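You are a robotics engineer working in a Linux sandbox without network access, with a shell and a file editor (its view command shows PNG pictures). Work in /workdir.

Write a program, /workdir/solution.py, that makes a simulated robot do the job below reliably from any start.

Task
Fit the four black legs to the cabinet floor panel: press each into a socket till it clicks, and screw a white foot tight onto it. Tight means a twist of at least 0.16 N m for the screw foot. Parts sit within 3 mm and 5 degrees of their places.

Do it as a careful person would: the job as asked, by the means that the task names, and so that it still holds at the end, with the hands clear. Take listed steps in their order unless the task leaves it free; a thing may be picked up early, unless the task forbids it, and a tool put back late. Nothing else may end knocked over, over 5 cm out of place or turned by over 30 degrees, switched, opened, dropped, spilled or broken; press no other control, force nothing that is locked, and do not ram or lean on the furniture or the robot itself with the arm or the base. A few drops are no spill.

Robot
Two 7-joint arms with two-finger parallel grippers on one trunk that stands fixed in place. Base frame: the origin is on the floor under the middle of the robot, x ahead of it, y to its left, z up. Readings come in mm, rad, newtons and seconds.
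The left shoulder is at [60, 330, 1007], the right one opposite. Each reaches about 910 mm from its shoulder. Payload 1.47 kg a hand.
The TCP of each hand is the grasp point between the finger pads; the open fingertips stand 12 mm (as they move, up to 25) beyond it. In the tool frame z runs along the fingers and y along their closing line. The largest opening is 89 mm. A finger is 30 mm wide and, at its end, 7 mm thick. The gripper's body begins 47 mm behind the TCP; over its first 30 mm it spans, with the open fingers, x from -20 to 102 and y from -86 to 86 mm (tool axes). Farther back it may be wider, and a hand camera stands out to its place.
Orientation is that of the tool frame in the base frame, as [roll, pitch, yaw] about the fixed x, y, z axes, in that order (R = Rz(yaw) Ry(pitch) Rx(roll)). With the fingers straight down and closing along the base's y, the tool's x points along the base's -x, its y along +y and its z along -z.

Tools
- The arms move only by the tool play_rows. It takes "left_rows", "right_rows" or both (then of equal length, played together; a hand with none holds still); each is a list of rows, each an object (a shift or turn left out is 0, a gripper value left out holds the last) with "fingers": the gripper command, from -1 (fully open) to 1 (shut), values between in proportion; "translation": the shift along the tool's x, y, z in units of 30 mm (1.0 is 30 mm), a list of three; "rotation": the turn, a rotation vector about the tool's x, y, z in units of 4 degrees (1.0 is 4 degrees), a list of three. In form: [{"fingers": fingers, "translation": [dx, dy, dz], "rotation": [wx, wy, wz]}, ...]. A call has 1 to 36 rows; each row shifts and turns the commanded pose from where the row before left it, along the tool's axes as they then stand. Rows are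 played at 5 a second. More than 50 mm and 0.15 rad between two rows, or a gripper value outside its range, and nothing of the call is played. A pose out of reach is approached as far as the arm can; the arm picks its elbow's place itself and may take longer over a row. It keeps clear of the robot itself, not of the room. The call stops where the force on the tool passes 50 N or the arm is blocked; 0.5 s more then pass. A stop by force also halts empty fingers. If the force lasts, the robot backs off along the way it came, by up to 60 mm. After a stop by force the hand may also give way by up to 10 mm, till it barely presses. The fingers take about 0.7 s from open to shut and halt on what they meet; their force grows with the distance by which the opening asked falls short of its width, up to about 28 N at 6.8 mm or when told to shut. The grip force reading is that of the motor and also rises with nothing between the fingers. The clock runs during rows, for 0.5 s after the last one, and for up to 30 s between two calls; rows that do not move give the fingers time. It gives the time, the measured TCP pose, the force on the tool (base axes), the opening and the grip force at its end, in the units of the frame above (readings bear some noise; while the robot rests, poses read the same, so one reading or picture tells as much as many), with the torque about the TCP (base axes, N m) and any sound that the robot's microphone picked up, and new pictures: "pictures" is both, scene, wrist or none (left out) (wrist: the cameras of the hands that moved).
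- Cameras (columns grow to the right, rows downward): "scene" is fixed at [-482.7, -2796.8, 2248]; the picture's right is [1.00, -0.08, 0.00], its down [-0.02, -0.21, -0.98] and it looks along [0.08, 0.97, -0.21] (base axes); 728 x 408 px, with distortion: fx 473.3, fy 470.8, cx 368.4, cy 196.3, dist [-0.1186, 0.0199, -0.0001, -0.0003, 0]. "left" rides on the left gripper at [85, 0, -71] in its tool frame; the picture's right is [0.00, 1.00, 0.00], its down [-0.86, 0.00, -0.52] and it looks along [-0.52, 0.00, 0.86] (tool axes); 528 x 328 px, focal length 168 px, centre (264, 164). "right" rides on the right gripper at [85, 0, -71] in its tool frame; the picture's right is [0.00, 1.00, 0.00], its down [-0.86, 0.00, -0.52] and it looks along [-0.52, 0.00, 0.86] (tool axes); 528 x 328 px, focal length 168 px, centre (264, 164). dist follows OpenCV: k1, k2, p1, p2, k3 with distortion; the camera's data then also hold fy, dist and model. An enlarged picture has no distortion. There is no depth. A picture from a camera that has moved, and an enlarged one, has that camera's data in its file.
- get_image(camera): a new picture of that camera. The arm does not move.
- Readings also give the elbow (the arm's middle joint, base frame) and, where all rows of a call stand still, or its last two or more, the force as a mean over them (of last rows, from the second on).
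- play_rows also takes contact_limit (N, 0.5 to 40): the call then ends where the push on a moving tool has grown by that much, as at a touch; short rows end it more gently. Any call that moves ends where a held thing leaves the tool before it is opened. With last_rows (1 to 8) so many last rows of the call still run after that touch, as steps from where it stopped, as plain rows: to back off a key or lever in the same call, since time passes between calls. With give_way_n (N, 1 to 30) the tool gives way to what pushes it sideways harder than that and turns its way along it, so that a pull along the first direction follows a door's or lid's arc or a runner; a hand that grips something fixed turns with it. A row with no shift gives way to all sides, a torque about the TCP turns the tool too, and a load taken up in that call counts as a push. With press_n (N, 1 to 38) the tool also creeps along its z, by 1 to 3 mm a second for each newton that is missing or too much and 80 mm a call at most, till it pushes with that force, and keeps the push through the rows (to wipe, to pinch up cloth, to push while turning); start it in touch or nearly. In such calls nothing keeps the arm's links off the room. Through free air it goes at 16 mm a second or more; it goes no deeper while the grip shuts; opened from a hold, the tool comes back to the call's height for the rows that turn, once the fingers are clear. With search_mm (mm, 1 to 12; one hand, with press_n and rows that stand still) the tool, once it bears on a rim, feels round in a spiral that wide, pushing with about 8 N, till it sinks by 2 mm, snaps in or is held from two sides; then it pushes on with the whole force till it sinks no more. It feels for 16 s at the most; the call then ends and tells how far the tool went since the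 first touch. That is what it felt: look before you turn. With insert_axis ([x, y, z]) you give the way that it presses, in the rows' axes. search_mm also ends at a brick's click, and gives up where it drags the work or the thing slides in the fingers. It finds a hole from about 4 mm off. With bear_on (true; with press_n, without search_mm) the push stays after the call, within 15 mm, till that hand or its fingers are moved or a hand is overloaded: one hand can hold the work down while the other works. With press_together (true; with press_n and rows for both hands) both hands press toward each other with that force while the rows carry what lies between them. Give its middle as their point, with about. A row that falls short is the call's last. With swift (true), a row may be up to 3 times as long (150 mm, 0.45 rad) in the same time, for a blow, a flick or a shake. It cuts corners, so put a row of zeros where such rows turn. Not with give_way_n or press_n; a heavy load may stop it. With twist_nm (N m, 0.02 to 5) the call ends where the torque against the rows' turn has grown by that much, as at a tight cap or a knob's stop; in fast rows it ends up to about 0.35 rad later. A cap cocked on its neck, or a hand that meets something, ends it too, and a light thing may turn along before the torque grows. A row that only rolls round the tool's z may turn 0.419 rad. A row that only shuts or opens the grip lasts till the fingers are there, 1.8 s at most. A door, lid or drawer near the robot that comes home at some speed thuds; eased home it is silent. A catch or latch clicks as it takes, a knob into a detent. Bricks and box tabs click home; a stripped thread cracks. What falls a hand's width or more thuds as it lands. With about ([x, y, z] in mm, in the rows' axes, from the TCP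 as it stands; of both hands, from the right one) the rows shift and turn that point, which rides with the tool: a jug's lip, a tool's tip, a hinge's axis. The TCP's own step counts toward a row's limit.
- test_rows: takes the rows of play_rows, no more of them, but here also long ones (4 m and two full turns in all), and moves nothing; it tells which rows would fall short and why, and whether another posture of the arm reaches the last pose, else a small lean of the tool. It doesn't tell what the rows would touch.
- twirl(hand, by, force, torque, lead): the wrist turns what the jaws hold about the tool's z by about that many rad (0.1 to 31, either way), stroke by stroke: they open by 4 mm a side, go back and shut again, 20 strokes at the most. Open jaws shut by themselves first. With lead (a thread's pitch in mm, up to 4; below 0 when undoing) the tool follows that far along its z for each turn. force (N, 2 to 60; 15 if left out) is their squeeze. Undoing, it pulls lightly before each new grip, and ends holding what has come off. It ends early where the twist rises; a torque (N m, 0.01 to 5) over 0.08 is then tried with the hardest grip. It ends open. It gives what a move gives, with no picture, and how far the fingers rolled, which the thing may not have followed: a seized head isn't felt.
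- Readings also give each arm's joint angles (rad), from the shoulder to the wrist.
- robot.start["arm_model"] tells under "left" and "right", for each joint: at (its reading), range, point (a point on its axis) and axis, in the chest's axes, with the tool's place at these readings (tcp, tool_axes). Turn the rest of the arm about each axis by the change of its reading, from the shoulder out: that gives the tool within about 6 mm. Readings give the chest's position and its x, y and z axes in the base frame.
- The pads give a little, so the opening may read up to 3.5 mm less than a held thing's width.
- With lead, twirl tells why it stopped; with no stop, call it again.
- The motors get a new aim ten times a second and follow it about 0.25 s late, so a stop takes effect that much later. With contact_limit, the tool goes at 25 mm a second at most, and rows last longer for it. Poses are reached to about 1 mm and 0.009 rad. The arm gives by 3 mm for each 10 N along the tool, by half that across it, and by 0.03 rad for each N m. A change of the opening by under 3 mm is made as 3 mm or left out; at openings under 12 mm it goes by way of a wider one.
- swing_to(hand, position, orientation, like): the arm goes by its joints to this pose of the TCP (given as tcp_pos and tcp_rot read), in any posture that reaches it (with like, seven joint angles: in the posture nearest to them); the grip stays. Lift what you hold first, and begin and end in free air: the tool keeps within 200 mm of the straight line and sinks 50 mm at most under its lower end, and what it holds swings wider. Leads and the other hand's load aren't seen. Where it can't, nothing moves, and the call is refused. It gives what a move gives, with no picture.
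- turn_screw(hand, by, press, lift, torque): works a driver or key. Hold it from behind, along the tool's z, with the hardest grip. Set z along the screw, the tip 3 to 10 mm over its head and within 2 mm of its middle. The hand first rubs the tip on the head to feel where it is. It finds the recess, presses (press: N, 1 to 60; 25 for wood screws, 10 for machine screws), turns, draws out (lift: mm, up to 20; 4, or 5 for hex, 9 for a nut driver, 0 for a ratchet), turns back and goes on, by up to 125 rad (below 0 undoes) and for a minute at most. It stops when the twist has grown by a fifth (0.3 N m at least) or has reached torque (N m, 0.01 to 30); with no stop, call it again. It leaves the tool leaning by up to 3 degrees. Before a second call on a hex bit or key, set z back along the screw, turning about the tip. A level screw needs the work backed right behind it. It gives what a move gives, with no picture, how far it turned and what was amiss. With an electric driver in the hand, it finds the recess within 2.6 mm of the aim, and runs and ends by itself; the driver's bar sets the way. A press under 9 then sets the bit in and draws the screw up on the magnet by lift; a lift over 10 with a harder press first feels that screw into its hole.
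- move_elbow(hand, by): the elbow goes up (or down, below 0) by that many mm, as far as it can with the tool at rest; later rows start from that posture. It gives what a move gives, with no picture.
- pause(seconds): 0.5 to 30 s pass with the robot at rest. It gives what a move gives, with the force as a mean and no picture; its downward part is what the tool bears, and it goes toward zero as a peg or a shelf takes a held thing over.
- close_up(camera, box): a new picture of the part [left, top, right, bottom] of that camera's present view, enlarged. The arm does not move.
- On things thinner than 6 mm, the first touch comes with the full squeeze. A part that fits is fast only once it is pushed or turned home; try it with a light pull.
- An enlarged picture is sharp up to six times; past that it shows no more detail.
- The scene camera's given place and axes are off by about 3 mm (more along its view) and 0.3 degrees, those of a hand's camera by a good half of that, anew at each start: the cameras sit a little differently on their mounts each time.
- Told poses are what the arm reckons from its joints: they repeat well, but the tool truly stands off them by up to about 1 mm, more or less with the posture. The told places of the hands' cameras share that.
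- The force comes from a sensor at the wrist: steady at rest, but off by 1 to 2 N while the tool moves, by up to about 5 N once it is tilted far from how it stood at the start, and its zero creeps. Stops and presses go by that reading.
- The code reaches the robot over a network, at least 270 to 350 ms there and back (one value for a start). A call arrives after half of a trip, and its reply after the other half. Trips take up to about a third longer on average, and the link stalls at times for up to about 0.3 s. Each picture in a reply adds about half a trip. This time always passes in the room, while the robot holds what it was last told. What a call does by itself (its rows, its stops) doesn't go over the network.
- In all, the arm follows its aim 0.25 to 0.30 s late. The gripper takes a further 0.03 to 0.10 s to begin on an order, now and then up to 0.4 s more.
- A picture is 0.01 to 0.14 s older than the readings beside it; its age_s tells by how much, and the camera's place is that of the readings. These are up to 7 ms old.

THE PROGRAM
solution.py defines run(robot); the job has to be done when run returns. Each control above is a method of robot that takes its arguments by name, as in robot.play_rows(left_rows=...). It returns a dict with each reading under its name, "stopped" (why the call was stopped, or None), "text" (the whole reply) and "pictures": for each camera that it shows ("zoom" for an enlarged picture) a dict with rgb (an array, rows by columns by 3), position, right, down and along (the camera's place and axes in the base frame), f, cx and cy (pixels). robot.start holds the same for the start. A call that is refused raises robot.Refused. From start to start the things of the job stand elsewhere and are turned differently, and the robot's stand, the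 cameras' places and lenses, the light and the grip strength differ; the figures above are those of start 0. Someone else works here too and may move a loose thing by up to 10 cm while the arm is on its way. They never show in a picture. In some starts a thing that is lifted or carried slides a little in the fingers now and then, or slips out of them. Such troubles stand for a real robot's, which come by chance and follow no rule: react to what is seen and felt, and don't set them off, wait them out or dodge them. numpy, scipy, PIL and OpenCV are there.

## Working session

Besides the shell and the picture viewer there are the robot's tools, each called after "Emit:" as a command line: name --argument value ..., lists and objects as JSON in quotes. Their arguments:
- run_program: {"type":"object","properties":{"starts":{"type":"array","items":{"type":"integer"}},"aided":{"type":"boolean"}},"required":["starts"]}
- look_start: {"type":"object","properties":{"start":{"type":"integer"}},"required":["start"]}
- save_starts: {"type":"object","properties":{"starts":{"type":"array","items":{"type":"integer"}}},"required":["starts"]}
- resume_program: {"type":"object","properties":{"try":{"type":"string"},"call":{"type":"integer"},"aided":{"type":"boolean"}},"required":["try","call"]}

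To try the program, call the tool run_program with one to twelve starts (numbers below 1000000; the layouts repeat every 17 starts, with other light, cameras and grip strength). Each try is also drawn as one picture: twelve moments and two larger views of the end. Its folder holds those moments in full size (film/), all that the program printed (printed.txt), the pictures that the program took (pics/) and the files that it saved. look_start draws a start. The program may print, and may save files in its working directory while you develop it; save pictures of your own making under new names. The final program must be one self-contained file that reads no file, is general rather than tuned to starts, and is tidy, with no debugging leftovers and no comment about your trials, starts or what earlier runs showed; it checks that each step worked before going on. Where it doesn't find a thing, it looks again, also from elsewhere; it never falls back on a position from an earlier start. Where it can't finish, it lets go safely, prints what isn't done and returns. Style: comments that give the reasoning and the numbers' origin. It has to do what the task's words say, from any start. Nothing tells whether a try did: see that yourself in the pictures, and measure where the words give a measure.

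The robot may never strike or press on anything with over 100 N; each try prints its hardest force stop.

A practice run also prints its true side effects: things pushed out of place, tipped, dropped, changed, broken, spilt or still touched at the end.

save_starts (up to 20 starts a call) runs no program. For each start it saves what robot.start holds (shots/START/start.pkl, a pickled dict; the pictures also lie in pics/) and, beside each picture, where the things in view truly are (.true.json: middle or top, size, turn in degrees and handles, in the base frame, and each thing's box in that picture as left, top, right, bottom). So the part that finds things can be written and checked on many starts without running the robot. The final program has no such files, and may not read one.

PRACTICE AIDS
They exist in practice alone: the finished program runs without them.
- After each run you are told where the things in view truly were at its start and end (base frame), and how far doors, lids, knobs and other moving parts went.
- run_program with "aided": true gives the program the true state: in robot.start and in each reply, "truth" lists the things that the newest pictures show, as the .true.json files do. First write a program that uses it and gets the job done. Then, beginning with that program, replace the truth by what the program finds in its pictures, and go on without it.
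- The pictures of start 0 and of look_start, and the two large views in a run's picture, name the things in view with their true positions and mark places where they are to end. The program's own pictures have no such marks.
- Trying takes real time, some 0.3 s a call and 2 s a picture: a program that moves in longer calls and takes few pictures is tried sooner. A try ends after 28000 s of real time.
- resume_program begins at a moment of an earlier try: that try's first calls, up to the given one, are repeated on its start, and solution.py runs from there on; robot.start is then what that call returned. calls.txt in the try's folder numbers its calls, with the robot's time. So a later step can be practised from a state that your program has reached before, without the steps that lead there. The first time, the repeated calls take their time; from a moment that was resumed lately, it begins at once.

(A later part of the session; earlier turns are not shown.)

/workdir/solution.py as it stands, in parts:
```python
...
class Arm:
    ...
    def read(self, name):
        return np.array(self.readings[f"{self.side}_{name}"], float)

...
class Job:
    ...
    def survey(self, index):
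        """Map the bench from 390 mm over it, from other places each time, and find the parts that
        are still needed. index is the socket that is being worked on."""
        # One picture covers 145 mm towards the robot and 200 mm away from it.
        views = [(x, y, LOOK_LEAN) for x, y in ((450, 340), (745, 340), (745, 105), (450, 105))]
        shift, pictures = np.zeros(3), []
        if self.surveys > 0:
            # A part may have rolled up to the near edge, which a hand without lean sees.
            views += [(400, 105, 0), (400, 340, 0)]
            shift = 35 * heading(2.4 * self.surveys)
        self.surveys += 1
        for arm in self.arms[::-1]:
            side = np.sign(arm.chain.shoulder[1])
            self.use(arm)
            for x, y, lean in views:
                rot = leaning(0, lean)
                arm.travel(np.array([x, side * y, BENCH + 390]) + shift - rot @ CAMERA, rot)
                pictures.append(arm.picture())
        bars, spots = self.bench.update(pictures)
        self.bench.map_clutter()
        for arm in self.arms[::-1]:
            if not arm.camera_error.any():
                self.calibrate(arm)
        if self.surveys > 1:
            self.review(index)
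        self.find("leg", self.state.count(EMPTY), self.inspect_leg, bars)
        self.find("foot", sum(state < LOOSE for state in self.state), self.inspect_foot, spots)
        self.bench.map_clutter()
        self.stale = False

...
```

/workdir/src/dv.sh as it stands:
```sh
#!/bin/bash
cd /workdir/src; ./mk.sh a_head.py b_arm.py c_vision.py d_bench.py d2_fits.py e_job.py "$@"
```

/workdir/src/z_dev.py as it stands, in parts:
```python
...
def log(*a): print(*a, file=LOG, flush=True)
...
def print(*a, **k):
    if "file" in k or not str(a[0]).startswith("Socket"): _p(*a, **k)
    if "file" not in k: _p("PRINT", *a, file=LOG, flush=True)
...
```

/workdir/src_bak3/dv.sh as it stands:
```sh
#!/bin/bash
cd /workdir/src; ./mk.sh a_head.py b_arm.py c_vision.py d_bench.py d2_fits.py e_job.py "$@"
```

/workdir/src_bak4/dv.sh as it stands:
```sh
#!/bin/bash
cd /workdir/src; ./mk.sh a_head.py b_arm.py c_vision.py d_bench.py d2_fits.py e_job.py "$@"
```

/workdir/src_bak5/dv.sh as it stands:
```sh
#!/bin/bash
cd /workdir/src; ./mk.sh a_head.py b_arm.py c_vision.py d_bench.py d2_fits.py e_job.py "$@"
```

Emit:
run_program --starts '[113,11]' --aided true

```text
start 113: the program ran to its end; ended at 1200 s after 495 calls; force stops 0; side effects: none; picture: runs/046_start113/film.png
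truly, at the start (base frame, mm): cabinet leg middle [444.0, 107.0, 757.0], turned -171.0 degrees; cabinet leg middle [439.0, 322.0, 757.0], turned -28.0 degrees; cabinet leg middle [624.0, 200.0, 757.0], turned 35.0 degrees; cabinet leg middle [498.0, 197.0, 757.0], turned 129.0 degrees; screw foot middle [751.0, -228.0, 756.0], turned 90.0 degrees; screw foot middle [659.0, -278.0, 756.0], turned 87.0 degrees; screw foot middle [558.0, -259.0, 756.0], turned 125.0 degrees; screw foot middle [837.0, -288.0, 756.0], turned -84.0 degrees; blue pipe stub middle [580.0, 345.0, 780.0], turned -90.0 degrees; red pipe stub middle [630.0, 345.0, 780.0], turned -90.0 degrees; blue pipe stub middle [580.0, 395.0, 780.0], turned -90.0 degrees; red pipe stub middle [630.0, 395.0, 780.0], turned -90.0 degrees; cabinet floor panel middle [645.0, -35.0, 759.0], turned -90.0 degrees; pipe block middle [605.0, 395.0, 752.0], turned -90.0 degrees; blue pipe stub middle [580.0, 445.0, 780.0], turned -90.0 degrees
truly, at the end (base frame, mm): cabinet leg middle [708.0, -148.0, 809.0], turned -138.0 degrees; cabinet leg middle [584.0, -148.0, 809.0], turned -165.0 degrees; cabinet leg middle [709.0, 72.0, 809.0], turned 28.0 degrees; cabinet leg middle [585.0, 72.0, 809.0], turned 162.0 degrees; screw foot middle [585.0, 72.0, 855.0], turned 36.0 degrees; screw foot middle [584.0, -148.0, 855.0], turned 73.0 degrees; screw foot middle [708.0, -148.0, 855.0], turned 100.0 degrees; screw foot middle [709.0, 72.0, 855.0], turned -119.0 degrees; blue pipe stub middle [580.0, 445.0, 780.0], turned -90.0 degrees; blue pipe stub middle [580.0, 395.0, 780.0], turned -90.0 degrees; red pipe stub middle [630.0, 445.0, 780.0], turned -90.0 degrees; blue pipe stub middle [580.0, 345.0, 780.0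], turned -90.0 degrees; red pipe stub middle [630.0, 395.0, 780.0], turned -90.0 degrees; pipe block middle [605.0, 395.0, 752.0], turned -90.0 degrees; red pipe stub middle [630.0, 345.0, 780.0], turned -90.0 degrees
Done: four legs have clicked, and four feet are tight.
calls 495 cpu 23

start 11: the program ran to its end; ended at 1143 s after 482 calls; force stops 0; side effects: none; picture: runs/046_start11/film.png
truly, at the start (base frame, mm): cabinet leg middle [444.0, 107.0, 757.0], turned -171.0 degrees; cabinet leg middle [439.0, 322.0, 757.0], turned -28.0 degrees; cabinet leg middle [624.0, 200.0, 757.0], turned 35.0 degrees; cabinet leg middle [498.0, 197.0, 757.0], turned 129.0 degrees; screw foot middle [751.0, -228.0, 756.0], turned 90.0 degrees; screw foot middle [659.0, -278.0, 756.0], turned 87.0 degrees; screw foot middle [558.0, -259.0, 756.0], turned 125.0 degrees; screw foot middle [837.0, -288.0, 756.0], turned -84.0 degrees; blue pipe stub middle [580.0, 345.0, 780.0], turned -90.0 degrees; red pipe stub middle [630.0, 345.0, 780.0], turned -90.0 degrees; cabinet floor panel middle [645.0, -35.0, 759.0], turned -90.0 degrees; blue pipe stub middle [580.0, 395.0, 780.0], turned -90.0 degrees; red pipe stub middle [630.0, 395.0, 780.0], turned -90.0 degrees; pipe block middle [605.0, 395.0, 752.0], turned -90.0 degrees; blue pipe stub middle [580.0, 445.0, 780.0], turned -90.0 degrees; pressure gauge middle [700.0, 355.0, 757.0], turned -90.0 degrees
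truly, at the end (base frame, mm): cabinet leg middle [711.0, -146.0, 809.0], turned -147.0 degrees; cabinet leg middle [587.0, -145.0, 809.0], turned -178.0 degrees; cabinet leg middle [711.0, 74.0, 809.0], turned 51.0 degrees; cabinet leg middle [587.0, 75.0, 809.0], turned 169.0 degrees; screw foot middle [587.0, 75.0, 855.0], turned 2.0 degrees; screw foot middle [587.0, -145.0, 855.0], turned 60.0 degrees; screw foot middle [711.0, -146.0, 855.0], turned 89.0 degrees; screw foot middle [711.0, 74.0, 855.0], turned -126.0 degrees; blue pipe stub middle [580.0, 445.0, 780.0], turned -90.0 degrees; blue pipe stub middle [580.0, 395.0, 780.0], turned -90.0 degrees; red pipe stub middle [630.0, 445.0, 780.0], turned -90.0 degrees; blue pipe stub middle [580.0, 345.0, 780.0], turned -90.0 degrees; red pipe stub middle [630.0, 395.0, 780.0], turned -90.0 degrees; pipe block middle [605.0, 395.0, 752.0], turned -90.0 degrees; red pipe stub middle [630.0, 345.0, 780.0], turned -90.0 degrees
Done: four legs have clicked, and four feet are tight.
calls 482 cpu 22
```

```bash
cd /workdir; grep -h -B1 -A1 "swing_to" runs/046*/log.txt | cut -c1-170; grep -h -m2 "get_image" runs/046_start11/log.txt | cut -c1-120; python - <<'EOF'
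import glob,re,numpy as np
sh=[35*np.array([np.cos(2.4*k),np.sin(2.4*k)]) for k in range(1,14)]; out={}
for f in sorted(glob.glob('/workdir/runs/03[0-8]*/log.txt'))+glob.glob('/workdir/runs/040*/log.txt'):
    for l in open(f):
        m=re.search(r"get_image +p\[(.*?)\] lean(\d+)",l)
        if m and int(m.group(2))<6:
            p=np.array([float(x) for x in m.group(1).replace('-',' -').split()])
            e,k=min((np.linalg.norm(p-np.r_[np.array([315,y])+s,1059]),k+1) for y in (105,-105,340,-340) for k,s in enumerate(sh))
            out.setdefault(k,[]).append(e)
print({k:(len(v),round(max(v),1)) for k,v in sorted(out.items())})
EOF
echo; grep -h "twist_nm': 0.3" runs/046_start11/log.txt | sed -E 's/.*stroke ([0-9]+) .*az(-?[0-9]+) .*Tz(-?[0-9.]+) .*\] *(STOP\[stopped in row [0-9]+)?.*/rows \1 az \2 Tz \3 \4/' | tr '\n' ';'
```

```text
173 t352 l pick/travel/unwind 5  p[ 491.9  221.7 1040.6] lean48 az-52 F[-1.6  0.7 -0.5] Tz0.12 w44.4 q[-2.3  1.3  1.4 -1.6]  
174 t356 l pick/travel/unwind swing_to  p[ 491.9  221.7 1040.9] lean48 az-52 F[-1.7  0.5 -0.7] Tz0.15 w44.4 q[ 0.   1.   0.9 -1.4]  
175 t359 l pick/travel/unwind 8  p[492.3 222.4 846.5] lean48 az-52 F[-1.4  0.7 -0.6] Tz0.09 w44.4 q[-0.   1.5  0.7 -2.2]  
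--
192 t387 l pick/travel/unwind 5  p[ 489.4  221.5 1041.1] lean48 az-52 F[ 0.3  0.2 -0.2] Tz0.00 w44.3 q[-0.6  0.6  0.6 -1.2]  
193 t389 l pick/travel/unwind swing_to  p[ 490.   220.8 1041.1] lean48 az-52 F[-0.2  0.4  0.1] Tz0.04 w44.3 q[-0.   1.   0.9 -1.4]  
194 t392 l pick/travel/unwind 8  p[488.9 222.5 846.2] lean48 az-52 F[-0.1  0.2 -0.4] Tz0.04 w44.3 q[-0.   1.5  0.7 -2.2]  
  3 t0 r advance/survey/picture get_image  p[ 384.9 -340.1 1041.1] lean14 az0 F[-0.4 -0.1  0.2] Tz0.01 w88.8 q[-0.2 -0.2
  5 t0 r advance/survey/picture get_image  p[ 678.6 -339.8 1041.4] lean14 az-0 F[-0.4 -0.1  0. ] Tz0.00 w88.8 q[-0.3  0.
{1: (28, np.float64(7.8)), 2: (20, np.float64(8.5)), 3: (20, np.float64(8.5)), 4: (20, np.float64(8.3)), 5: (16, np.float64(8.5)), 6: (12, np.float64(1.8)), 7: (12, np.float64(2.0)), 8: (12, np.float64(1.4)), 9: (4, np.float64(2.1)), 10: (4, np.float64(1.4)), 11: (4, np.float64(1.1)), 12: (4, np.float64(1.9)), 13: (4, np.float64(0.7))}

rows 30 az 18 Tz 0.08 ;rows 30 az 82 Tz -0.09 ;rows 30 az 82 Tz -0.09 ;rows 30 az -10 Tz -0.09 ;rows 30 az 45 Tz -0.10 ;rows 30 az 36 Tz -0.09 ;rows 30 az 86 Tz -0.09 ;rows 30 az -14 Tz -0.08 ;rows 30 az 42 Tz -0.09 ;
```

```bash
cd /workdir; python - <<'EOF'
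import glob,re,numpy as np,collections
sh=[35*np.array([np.cos(2.4*k),np.sin(2.4*k)]) for k in range(1,14)]; out=collections.defaultdict(list)
for f in sorted(glob.glob('/workdir/runs/03[0-8]*/log.txt'))+glob.glob('/workdir/runs/04*/log.txt'):
    for l in open(f):
        m=re.search(r"get_image +p\[(.*?)\] lean(\d+)",l)
        if m and int(m.group(2))<6:
            p=np.array([float(x) for x in m.group(1).replace('-',' -').split()])
            d=min((p-np.r_[np.array([315,y])+s,1059] for y in (105,-105,340,-340) for s in sh),key=np.linalg.norm)
            out[f.split('/')[-2]].append(d)
for k,v in out.items(): print(k,len(v),np.round(max(v,key=np.linalg.norm),1), re.search(r"views \+= .*",open(f'/workdir/runs/{k}/solution.py').read()).group(0) if 'views +=' in open(f'/workdir/runs/{k}/solution.py').read() else None)
EOF
grep -h -A1 "twist_nm': 0.3" runs/046_start11/log.txt | grep -o "stopped in row [0-9]* (.* hand): the torque grew" | sed 's/stopped in //; s/: the torque grew//' | tr '\n' ';'
```

```text
033_start12 4 [-1.2  1.3  0. ] views += [(400, 105, 0), (400, 340, 0)]
034_start3 32 [0.5 0.2 2.1] views += [(400, 105, 0), (400, 340, 0)]
034_start5 72 [-4.7 -7.   0.9] views += [(400, 105, 0), (400, 340, 0)]
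034_start9 16 [-1.1 -0.2  1.3] views += [(400, 105, 0), (400, 340, 0)]
035_start5 32 [ 0.6  1.2 -2. ] views += [(400, 105, 0), (400, 340, 0)]
036_start3 4 [-1.4 -0.3 -1. ] views += [(400, 105, 0), (400, 340, 0)]
row 3 (right hand);row 3 (right hand);row 3 (right hand);row 3 (right hand);row 28 (left hand);row 28 (left hand);row 3 (left hand);row 3 (left hand);row 25 (right hand);row 25 (right hand);row 3 (right hand);row 3 (right hand);row 27 (left hand);row 27 (left hand);row 3 (left hand);row 3 (left hand);
```

```bash
cd /workdir; src/dv.sh; python -m py_compile solution.py; awk 'length>108' solution.py; md5sum solution.py; diff solution_039.py solution.py; rm -rf src_bak6; cp -r src src_bak6; cp solution.py solution_final.py
```

```text
2c254880cce1349bb4c5765e769bc674  solution.py
190a191,194
>     def is_at(self, pos):
>         """Whether the hand has arrived, give or take half of what a route keeps clear."""
>         return np.linalg.norm(self.pose()[0] - pos) < 10
> 
329a334,337
>         if abs(self.read("joint angles")[2]) > 1.1:
>             self.unwind()
>         if not self.is_at(p[-1]):
>             raise Trouble(f"the {self.side} arm has fallen short of {np.round(p[-1])}")
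331a340,354
> 
>     def unwind(self):
>         """With the upper arm upright, joints 1 and 3 share an axis and can wind up against each
>         other; past a quarter turn, reaching out would drive joint 1 to its end. A swing by the
>         joints undoes that. It may sink by 50 mm, so it is made 160 mm over the highest foot."""
>         pos, rot = self.pos, self.rot
>         high = at_height(pos, max(pos[2], FOOT_LOOSE + 160))
>         self.move(high)
>         if self.is_at(high):
>             with contextlib.suppress(Trouble):      # if refused, it is tried again at the next place
>                 self.call("swing_to", hand=self.side, position=list(high),
>                           orientation=list(Rotation.from_matrix(rot).as_euler("xyz")),
>                           like=list(self.chain.solve(high[None], rot[None])[0][0]))
>         self.take_stock()
>         self.move(pos, rot, step=25)
```

Emit:
run_program --starts '[119,120,121,122,123,124,125,126,127]'

```text
start 119: the program ran to its end; ended at 1170 s after 466 calls; force stops 0; side effects: none; picture: runs/047_start119/film.png
truly, at the start (base frame, mm): cabinet leg middle [673.0, 210.0, 757.0], turned -102.0 degrees; cabinet leg middle [575.0, 242.0, 757.0], turned 91.0 degrees; cabinet leg middle [451.0, 174.0, 757.0], turned 152.0 degrees; cabinet leg middle [741.0, 262.0, 757.0], turned 7.0 degrees; screw foot middle [702.0, -252.0, 756.0], turned -53.0 degrees; screw foot middle [386.0, -266.0, 756.0], turned 145.0 degrees; screw foot middle [811.0, -303.0, 756.0], turned 71.0 degrees; screw foot middle [701.0, -343.0, 756.0], turned 12.0 degrees; blue pipe stub middle [580.0, 345.0, 780.0], turned -90.0 degrees; cabinet floor panel middle [645.0, -35.0, 759.0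], turned -90.0 degrees; red pipe stub middle [630.0, 345.0, 780.0], turned -90.0 degrees; blue pipe stub middle [580.0, 395.0, 780.0], turned -90.0 degrees; red pipe stub middle [630.0, 395.0, 780.0], turned -90.0 degrees; pipe block middle [605.0, 395.0, 752.0], turned -90.0 degrees; blue pipe stub middle [580.0, 445.0, 780.0], turned -90.0 degrees; red pipe stub middle [630.0, 445.0, 780.0], turned -90.0 degrees
truly, at the end (base frame, mm): cabinet leg middle [708.0, 71.0, 809.0], turned -159.0 degrees; cabinet leg middle [583.0, -148.0, 809.0], turned 30.0 degrees; cabinet leg middle [707.0, -149.0, 809.0], turned -126.0 degrees; cabinet leg middle [584.0, 72.0, 809.0], turned 17.0 degrees; screw foot middle [583.0, -148.0, 855.0], turned -67.0 degrees; screw foot middle [708.0, 71.0, 855.0], turned 140.0 degrees; screw foot middle [584.0, 72.0, 855.0], turned 57.0 degrees; screw foot middle [707.0, -149.0, 855.0], turned -12.0 degrees; blue pipe stub middle [580.0, 445.0, 780.0], turned -90.0 degrees; blue pipe stub middle [580.0, 395.0, 780.0], turned -90.0 degrees; red pipe stub middle [630.0, 445.0, 780.0], turned -90.0 degrees; blue pipe stub middle [580.0, 345.0, 780.0], turned -90.0 degrees; red pipe stub middle [630.0, 395.0, 780.0], turned -90.0 degrees; pipe block middle [605.0, 395.0, 752.0], turned -90.0 degrees; red pipe stub middle [630.0, 345.0, 780.0], turned -90.0 degrees
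Done: four legs have clicked, and four feet are tight.

start 120: the program ran to its end; ended at 1189 s after 490 calls; force stops 0; side effects: none; picture: runs/047_start120/film.png
truly, at the start (base frame, mm): cabinet leg middle [776.0, 249.0, 757.0], turned -84.0 degrees; cabinet leg middle [391.0, 114.0, 757.0], turned 83.0 degrees; cabinet leg middle [609.0, 242.0, 757.0], turned 32.0 degrees; cabinet leg middle [741.0, 153.0, 757.0], turned 1.0 degrees; screw foot middle [463.0, -225.0, 756.0], turned 16.0 degrees; screw foot middle [621.0, -277.0, 756.0], turned 41.0 degrees; screw foot middle [877.0, -282.0, 756.0], turned 53.0 degrees; screw foot middle [739.0, -261.0, 756.0], turned -116.0 degrees; blue pipe stub middle [580.0, 345.0, 780.0], turned -90.0 degrees; red pipe stub middle [630.0, 345.0, 780.0], turned -90.0 degrees; blue pipe stub middle [580.0, 395.0, 780.0], turned -90.0 degrees; red pipe stub middle [630.0, 395.0, 780.0], turned -90.0 degrees; blue pipe stub middle [580.0, 445.0, 780.0], turned -90.0 degrees; pipe block middle [605.0, 395.0, 752.0], turned -90.0 degrees; cabinet floor panel middle [645.0, -35.0, 759.0], turned -90.0 degrees; red pipe stub middle [630.0, 445.0, 780.0], turned -90.0 degrees
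truly, at the end (base frame, mm): cabinet leg middle [585.0, 74.0, 809.0], turned 112.0 degrees; cabinet leg middle [708.0, -147.0, 809.0], turned 136.0 degrees; cabinet leg middle [584.0, -146.0, 809.0], turned -141.0 degrees; cabinet leg middle [709.0, 73.0, 809.0], turned -159.0 degrees; screw foot middle [709.0, 73.0, 855.0], turned 2.0 degrees; screw foot middle [584.0, -146.0, 855.0], turned -15.0 degrees; screw foot middle [585.0, 74.0, 855.0], turned 92.0 degrees; blue pipe stub middle [580.0, 445.0, 780.0], turned -90.0 degrees; blue pipe stub middle [580.0, 395.0, 780.0], turned -90.0 degrees; red pipe stub middle [630.0, 445.0, 780.0], turned -90.0 degrees; blue pipe stub middle [580.0, 345.0, 780.0], turned -90.0 degrees; red pipe stub middle [630.0, 395.0, 780.0], turned -90.0 degrees; pipe block middle [605.0, 395.0, 752.0], turned -90.0 degrees; red pipe stub middle [630.0, 345.0, 780.0], turned -90.0 degrees
Done: four legs have clicked, and four feet are tight.

start 121: the program ran to its end; ended at 1208 s after 495 calls; force stops 0; side effects: none; picture: runs/047_start121/film.png
truly, at the start (base frame, mm): cabinet leg middle [637.0, 177.0, 757.0], turned -139.0 degrees; cabinet leg middle [575.0, 214.0, 757.0], turned 120.0 degrees; cabinet leg middle [746.0, 180.0, 757.0], turned 40.0 degrees; cabinet leg middle [773.0, 264.0, 757.0], turned -113.0 degrees; screw foot middle [479.0, -220.0, 756.0], turned -74.0 degrees; screw foot middle [596.0, -252.0, 756.0], turned 7.0 degrees; screw foot middle [682.0, -256.0, 756.0], turned 163.0 degrees; screw foot middle [695.0, -339.0, 756.0], turned 55.0 degrees; blue pipe stub middle [580.0, 345.0, 780.0], turned -90.0 degrees; red pipe stub middle [630.0, 345.0, 780.0], turned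 -90.0 degrees; cabinet floor panel middle [645.0, -35.0, 759.0], turned -90.0 degrees; blue pipe stub middle [580.0, 395.0, 780.0], turned -90.0 degrees; red pipe stub middle [630.0, 395.0, 780.0], turned -90.0 degrees; pipe block middle [605.0, 395.0, 752.0], turned -90.0 degrees; blue pipe stub middle [580.0, 445.0, 780.0], turned -90.0 degrees; pressure gauge middle [700.0, 355.0, 757.0], turned -90.0 degrees
truly, at the end (base frame, mm): cabinet leg middle [714.0, 75.0, 809.0], turned -159.0 degrees; cabinet leg middle [586.0, -143.0, 809.0], turned 14.0 degrees; cabinet leg middle [590.0, 77.0, 809.0], turned 127.0 degrees; cabinet leg middle [710.0, -145.0, 809.0], turned 60.0 degrees; screw foot middle [714.0, 75.0, 855.0], turned -78.0 degrees; screw foot middle [586.0, -143.0, 855.0], turned -89.0 degrees; screw foot middle [590.0, 77.0, 855.0], turned 156.0 degrees; screw foot middle [710.0, -145.0, 855.0], turned 20.0 degrees; blue pipe stub middle [580.0, 445.0, 780.0], turned -90.0 degrees; blue pipe stub middle [580.0, 395.0, 780.0], turned -90.0 degrees; red pipe stub middle [630.0, 445.0, 780.0], turned -90.0 degrees; blue pipe stub middle [580.0, 345.0, 780.0], turned -90.0 degrees; red pipe stub middle [630.0, 395.0, 780.0], turned -90.0 degrees; pipe block middle [605.0, 395.0, 752.0], turned -90.0 degrees; red pipe stub middle [630.0, 345.0, 780.0], turned -90.0 degrees
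Done: four legs have clicked, and four feet are tight.

start 122: the program ran to its end; ended at 1219 s after 496 calls; force stops 0; side effects: none; picture: runs/047_start122/film.png
truly, at the start (base frame, mm): cabinet leg middle [806.0, 201.0, 757.0], turned -100.0 degrees; cabinet leg middle [442.0, 256.0, 757.0], turned -24.0 degrees; cabinet leg middle [466.0, 30.0, 757.0], turned 66.0 degrees; cabinet leg middle [546.0, 244.0, 757.0], turned 110.0 degrees; screw foot middle [700.0, -260.0, 756.0], turned 98.0 degrees; screw foot middle [484.0, -289.0, 756.0], turned -100.0 degrees; screw foot middle [471.0, -186.0, 756.0], turned 139.0 degrees; screw foot middle [613.0, -368.0, 756.0], turned -147.0 degrees; blue pipe stub middle [580.0, 345.0, 780.0], turned -90.0 degrees; red pipe stub middle [630.0, 345.0, 780.0], turned -90.0 degrees; blue pipe stub middle [580.0, 395.0, 780.0], turned -90.0 degrees; cabinet floor panel middle [645.0, -35.0, 759.0], turned -90.0 degrees; red pipe stub middle [630.0, 395.0, 780.0], turned -90.0 degrees; pipe block middle [605.0, 395.0, 752.0], turned -90.0 degrees; blue pipe stub middle [580.0, 445.0, 780.0], turned -90.0 degrees; pressure gauge middle [700.0, 355.0, 757.0], turned -90.0 degrees
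truly, at the end (base frame, mm): cabinet leg middle [583.0, 76.0, 809.0], turned 92.0 degrees; cabinet leg middle [707.0, 75.0, 809.0], turned 158.0 degrees; cabinet leg middle [706.0, -145.0, 809.0], turned 130.0 degrees; cabinet leg middle [582.0, -144.0, 809.0], turned 19.0 degrees; screw foot middle [706.0, -145.0, 855.0], turned 52.0 degrees; screw foot middle [583.0, 76.0, 855.0], turned -104.0 degrees; screw foot middle [707.0, 75.0, 855.0], turned 155.0 degrees; screw foot middle [582.0, -144.0, 855.0], turned -164.0 degrees; blue pipe stub middle [580.0, 445.0, 780.0], turned -90.0 degrees; blue pipe stub middle [580.0, 395.0, 780.0], turned -90.0 degrees; red pipe stub middle [630.0, 445.0, 780.0], turned -90.0 degrees; blue pipe stub middle [580.0, 345.0, 780.0], turned -90.0 degrees; red pipe stub middle [630.0, 395.0, 780.0], turned -90.0 degrees; pipe block middle [605.0, 395.0, 752.0], turned -90.0 degrees; red pipe stub middle [630.0, 345.0, 780.0], turned -90.0 degrees
Done: four legs have clicked, and four feet are tight.

start 123: the program ran to its end; ended at 1315 s after 537 calls; force stops 0; side effects: none; picture: runs/047_start123/film.png
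truly, at the start (base frame, mm): cabinet leg middle [431.0, 221.0, 757.0], turned -158.0 degrees; cabinet leg middle [602.0, 197.0, 757.0], turned -16.0 degrees; cabinet leg middle [617.0, 128.0, 757.0], turned -4.0 degrees; cabinet leg middle [722.0, 171.0, 757.0], turned -88.0 degrees; screw foot middle [719.0, -289.0, 756.0], turned 13.0 degrees; screw foot middle [521.0, -319.0, 756.0], turned 68.0 degrees; screw foot middle [564.0, -409.0, 756.0], turned 144.0 degrees; screw foot middle [737.0, -377.0, 756.0], turned -62.0 degrees; blue pipe stub middle [580.0, 295.0, 780.0], turned -90.0 degrees; red pipe stub middle [630.0, 295.0, 780.0], turned -90.0 degrees; blue pipe stub middle [580.0, 345.0, 780.0], turned -90.0 degrees; red pipe stub middle [630.0, 345.0, 780.0], turned -90.0 degrees; blue pipe stub middle [580.0, 395.0, 780.0], turned -90.0 degrees; pipe block middle [605.0, 345.0, 752.0], turned -90.0 degrees; cabinet floor panel middle [645.0, -85.0, 759.0], turned -90.0 degrees; red pipe stub middle [630.0, 395.0, 780.0], turned -90.0 degrees
truly, at the end (base frame, mm): cabinet leg middle [706.0, -190.0, 809.0], turned -134.0 degrees; cabinet leg middle [583.0, 30.0, 809.0], turned 20.0 degrees; cabinet leg middle [582.0, -190.0, 809.0], turned 169.0 degrees; screw foot middle [583.0, 30.0, 855.0], turned -29.0 degrees; screw foot middle [582.0, -190.0, 855.0], turned 31.0 degrees; screw foot middle [706.0, -190.0, 855.0], turned 142.0 degrees; screw foot middle [707.0, 30.0, 855.0], turned -81.0 degrees; blue pipe stub middle [580.0, 395.0, 780.0], turned -90.0 degrees; blue pipe stub middle [580.0, 345.0, 780.0], turned -90.0 degrees; red pipe stub middle [630.0, 395.0, 780.0], turned -90.0 degrees; blue pipe stub middle [580.0, 295.0, 780.0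], turned -90.0 degrees; red pipe stub middle [630.0, 345.0, 780.0], turned -90.0 degrees; pipe block middle [605.0, 345.0, 752.0], turned -90.0 degrees
Socket 1: the leg is no longer at [430. 223. 757.]; looking again.
Done: four legs have clicked, and four feet are tight.

start 124: the program ran to its end; ended at 1148 s after 458 calls; force stops 0; side effects: none; picture: runs/047_start124/film.png
truly, at the start (base frame, mm): cabinet leg middle [406.0, 161.0, 757.0], turned 164.0 degrees; cabinet leg middle [404.0, 81.0, 757.0], turned -10.0 degrees; cabinet leg middle [666.0, 204.0, 757.0], turned -120.0 degrees; cabinet leg middle [754.0, 198.0, 757.0], turned -43.0 degrees; screw foot middle [598.0, -236.0, 756.0], turned -58.0 degrees; screw foot middle [489.0, -336.0, 756.0], turned 56.0 degrees; screw foot middle [641.0, -319.0, 756.0], turned -126.0 degrees; screw foot middle [735.0, -278.0, 756.0], turned 176.0 degrees; blue pipe stub middle [580.0, 345.0, 780.0], turned -90.0 degrees; blue pipe stub middle [580.0, 395.0, 780.0], turned -90.0 degrees; cabinet floor panel middle [645.0, -35.0, 759.0], turned -90.0 degrees; red pipe stub middle [630.0, 395.0, 780.0], turned -90.0 degrees; pipe block middle [605.0, 395.0, 752.0], turned -90.0 degrees; blue pipe stub middle [580.0, 445.0, 780.0], turned -90.0 degrees; red pipe stub middle [630.0, 445.0, 780.0], turned -90.0 degrees; pressure gauge middle [700.0, 355.0, 757.0], turned -90.0 degrees
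truly, at the end (base frame, mm): cabinet leg middle [582.0, -143.0, 809.0], turned -126.0 degrees; cabinet leg middle [706.0, -143.0, 809.0], turned 99.0 degrees; cabinet leg middle [706.0, 77.0, 809.0], turned 50.0 degrees; cabinet leg middle [582.0, 77.0, 809.0], turned 84.0 degrees; screw foot middle [582.0, -143.0, 855.0], turned -75.0 degrees; screw foot middle [582.0, 77.0, 855.0], turned 47.0 degrees; screw foot middle [706.0, -143.0, 855.0], turned -150.0 degrees; blue pipe stub middle [580.0, 445.0, 780.0], turned -90.0 degrees; blue pipe stub middle [580.0, 395.0, 780.0], turned -90.0 degrees; red pipe stub middle [630.0, 445.0, 780.0], turned -90.0 degrees; blue pipe stub middle [580.0, 345.0, 780.0], turned -90.0 degrees; red pipe stub middle [630.0, 395.0, 780.0], turned -90.0 degrees; pipe block middle [605.0, 395.0, 752.0], turned -90.0 degrees; red pipe stub middle [630.0, 345.0, 780.0], turned -90.0 degrees
Done: four legs have clicked, and four feet are tight.

start 125: the program ran to its end; ended at 1268 s after 515 calls; force stops 0; side effects: none; picture: runs/047_start125/film.png
truly, at the start (base frame, mm): cabinet leg middle [731.0, 193.0, 757.0], turned 179.0 degrees; cabinet leg middle [608.0, 197.0, 757.0], turned -71.0 degrees; cabinet leg middle [444.0, 124.0, 757.0], turned -92.0 degrees; cabinet leg middle [471.0, 280.0, 757.0], turned -67.0 degrees; screw foot middle [443.0, 2.0, 756.0], turned -146.0 degrees; screw foot middle [417.0, -107.0, 756.0], turned -170.0 degrees; screw foot middle [796.0, -272.0, 756.0], turned -116.0 degrees; screw foot middle [589.0, -314.0, 756.0], turned 51.0 degrees; blue pipe stub middle [580.0, 345.0, 780.0], turned -90.0 degrees; red pipe stub middle [630.0, 345.0, 780.0], turned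 -90.0 degrees; blue pipe stub middle [580.0, 395.0, 780.0], turned -90.0 degrees; red pipe stub middle [630.0, 395.0, 780.0], turned -90.0 degrees; pipe block middle [605.0, 395.0, 752.0], turned -90.0 degrees; blue pipe stub middle [580.0, 445.0, 780.0], turned -90.0 degrees; red pipe stub middle [630.0, 445.0, 780.0], turned -90.0 degrees; pressure gauge middle [700.0, 355.0, 757.0], turned -90.0 degrees
truly, at the end (base frame, mm): cabinet leg middle [582.0, -145.0, 809.0], turned 57.0 degrees; cabinet leg middle [582.0, 75.0, 809.0], turned 126.0 degrees; cabinet leg middle [706.0, 75.0, 809.0], turned 35.0 degrees; cabinet leg middle [706.0, -145.0, 809.0], turned -94.0 degrees; screw foot middle [706.0, -145.0, 855.0], turned 140.0 degrees; screw foot middle [706.0, 75.0, 855.0], turned 122.0 degrees; screw foot middle [582.0, 75.0, 855.0], turned -118.0 degrees; screw foot middle [582.0, -145.0, 855.0], turned 16.0 degrees; pipe block middle [605.0, 395.0, 752.0], turned -90.0 degrees
Socket 1: the leg is no longer at [472. 280. 757.]; looking again.
Done: four legs have clicked, and four feet are tight.

start 126: the program ran to its end; ended at 1190 s after 490 calls; force stops 0; side effects: none; picture: runs/047_start126/film.png
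truly, at the start (base frame, mm): cabinet leg middle [461.0, 147.0, 757.0], turned -43.0 degrees; cabinet leg middle [554.0, 139.0, 757.0], turned -147.0 degrees; cabinet leg middle [645.0, 220.0, 757.0], turned 70.0 degrees; cabinet leg middle [674.0, 142.0, 757.0], turned -148.0 degrees; screw foot middle [792.0, -308.0, 756.0], turned -131.0 degrees; screw foot middle [473.0, -199.0, 756.0], turned 119.0 degrees; screw foot middle [600.0, -290.0, 756.0], turned -47.0 degrees; screw foot middle [504.0, -326.0, 756.0], turned -16.0 degrees; blue pipe stub middle [580.0, 295.0, 780.0], turned -90.0 degrees; red pipe stub middle [630.0, 295.0, 780.0], turned -90.0 degrees; blue pipe stub middle [580.0, 345.0, 780.0], turned -90.0 degrees; red pipe stub middle [630.0, 345.0, 780.0], turned -90.0 degrees; pipe block middle [605.0, 345.0, 752.0], turned -90.0 degrees; blue pipe stub middle [580.0, 395.0, 780.0], turned -90.0 degrees; cabinet floor panel middle [645.0, -85.0, 759.0], turned -90.0 degrees; pressure gauge middle [700.0, 305.0, 757.0], turned -90.0 degrees
truly, at the end (base frame, mm): cabinet leg middle [707.0, -191.0, 809.0], turned 63.0 degrees; cabinet leg middle [708.0, 29.0, 809.0], turned 72.0 degrees; cabinet leg middle [584.0, 29.0, 809.0], turned 35.0 degrees; cabinet leg middle [583.0, -191.0, 809.0], turned 26.0 degrees; screw foot middle [584.0, 29.0, 855.0], turned -155.0 degrees; screw foot middle [708.0, 29.0, 855.0], turned 62.0 degrees; screw foot middle [707.0, -191.0, 855.0], turned -64.0 degrees; screw foot middle [583.0, -191.0, 855.0], turned -6.0 degrees; blue pipe stub middle [580.0, 395.0, 780.0], turned -90.0 degrees; blue pipe stub middle [580.0, 345.0, 780.0], turned -90.0 degrees; red pipe stub middle [630.0, 395.0, 780.0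], turned -90.0 degrees; blue pipe stub middle [580.0, 295.0, 780.0], turned -90.0 degrees; red pipe stub middle [630.0, 345.0, 780.0], turned -90.0 degrees; pipe block middle [605.0, 345.0, 752.0], turned -90.0 degrees; red pipe stub middle [630.0, 295.0, 780.0], turned -90.0 degrees
Done: four legs have clicked, and four feet are tight.

start 127: the program ran to its end; ended at 1346 s after 551 calls; force stops 0; side effects: none; picture: runs/047_start127/film.png
truly, at the start (base frame, mm): cabinet leg middle [388.0, 65.0, 757.0], turned -3.0 degrees; cabinet leg middle [767.0, 216.0, 757.0], turned 11.0 degrees; cabinet leg middle [684.0, 165.0, 757.0], turned 76.0 degrees; cabinet leg middle [516.0, 154.0, 757.0], turned -151.0 degrees; screw foot middle [460.0, -185.0, 756.0], turned -67.0 degrees; screw foot middle [593.0, -350.0, 756.0], turned 74.0 degrees; screw foot middle [822.0, -354.0, 756.0], turned -21.0 degrees; screw foot middle [519.0, -362.0, 756.0], turned -177.0 degrees; blue pipe stub middle [580.0, 295.0, 780.0], turned -90.0 degrees; red pipe stub middle [630.0, 295.0, 780.0], turned -90.0 degrees; blue pipe stub middle [580.0, 345.0, 780.0], turned -90.0 degrees; red pipe stub middle [630.0, 345.0, 780.0], turned -90.0 degrees; pipe block middle [605.0, 345.0, 752.0], turned -90.0 degrees; blue pipe stub middle [580.0, 395.0, 780.0], turned -90.0 degrees; cabinet floor panel middle [645.0, -85.0, 759.0], turned -90.0 degrees; pressure gauge middle [700.0, 305.0, 757.0], turned -90.0 degrees
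truly, at the end (base frame, mm): cabinet leg middle [705.0, -198.0, 809.0], turned 94.0 degrees; cabinet leg middle [581.0, -198.0, 809.0], turned 49.0 degrees; cabinet leg middle [580.0, 22.0, 809.0], turned 138.0 degrees; cabinet leg middle [704.0, 22.0, 809.0], turned 58.0 degrees; screw foot middle [704.0, 22.0, 855.0], turned -89.0 degrees; screw foot middle [705.0, -198.0, 855.0], turned 40.0 degrees; screw foot middle [580.0, 22.0, 855.0], turned -18.0 degrees; screw foot middle [581.0, -198.0, 855.0], turned 129.0 degrees; pipe block middle [605.0, 345.0, 752.0], turned -90.0 degrees
Socket 4: the leg is no longer at [683. 164. 757.]; looking again.
Done: four legs have clicked, and four feet are tight.
```

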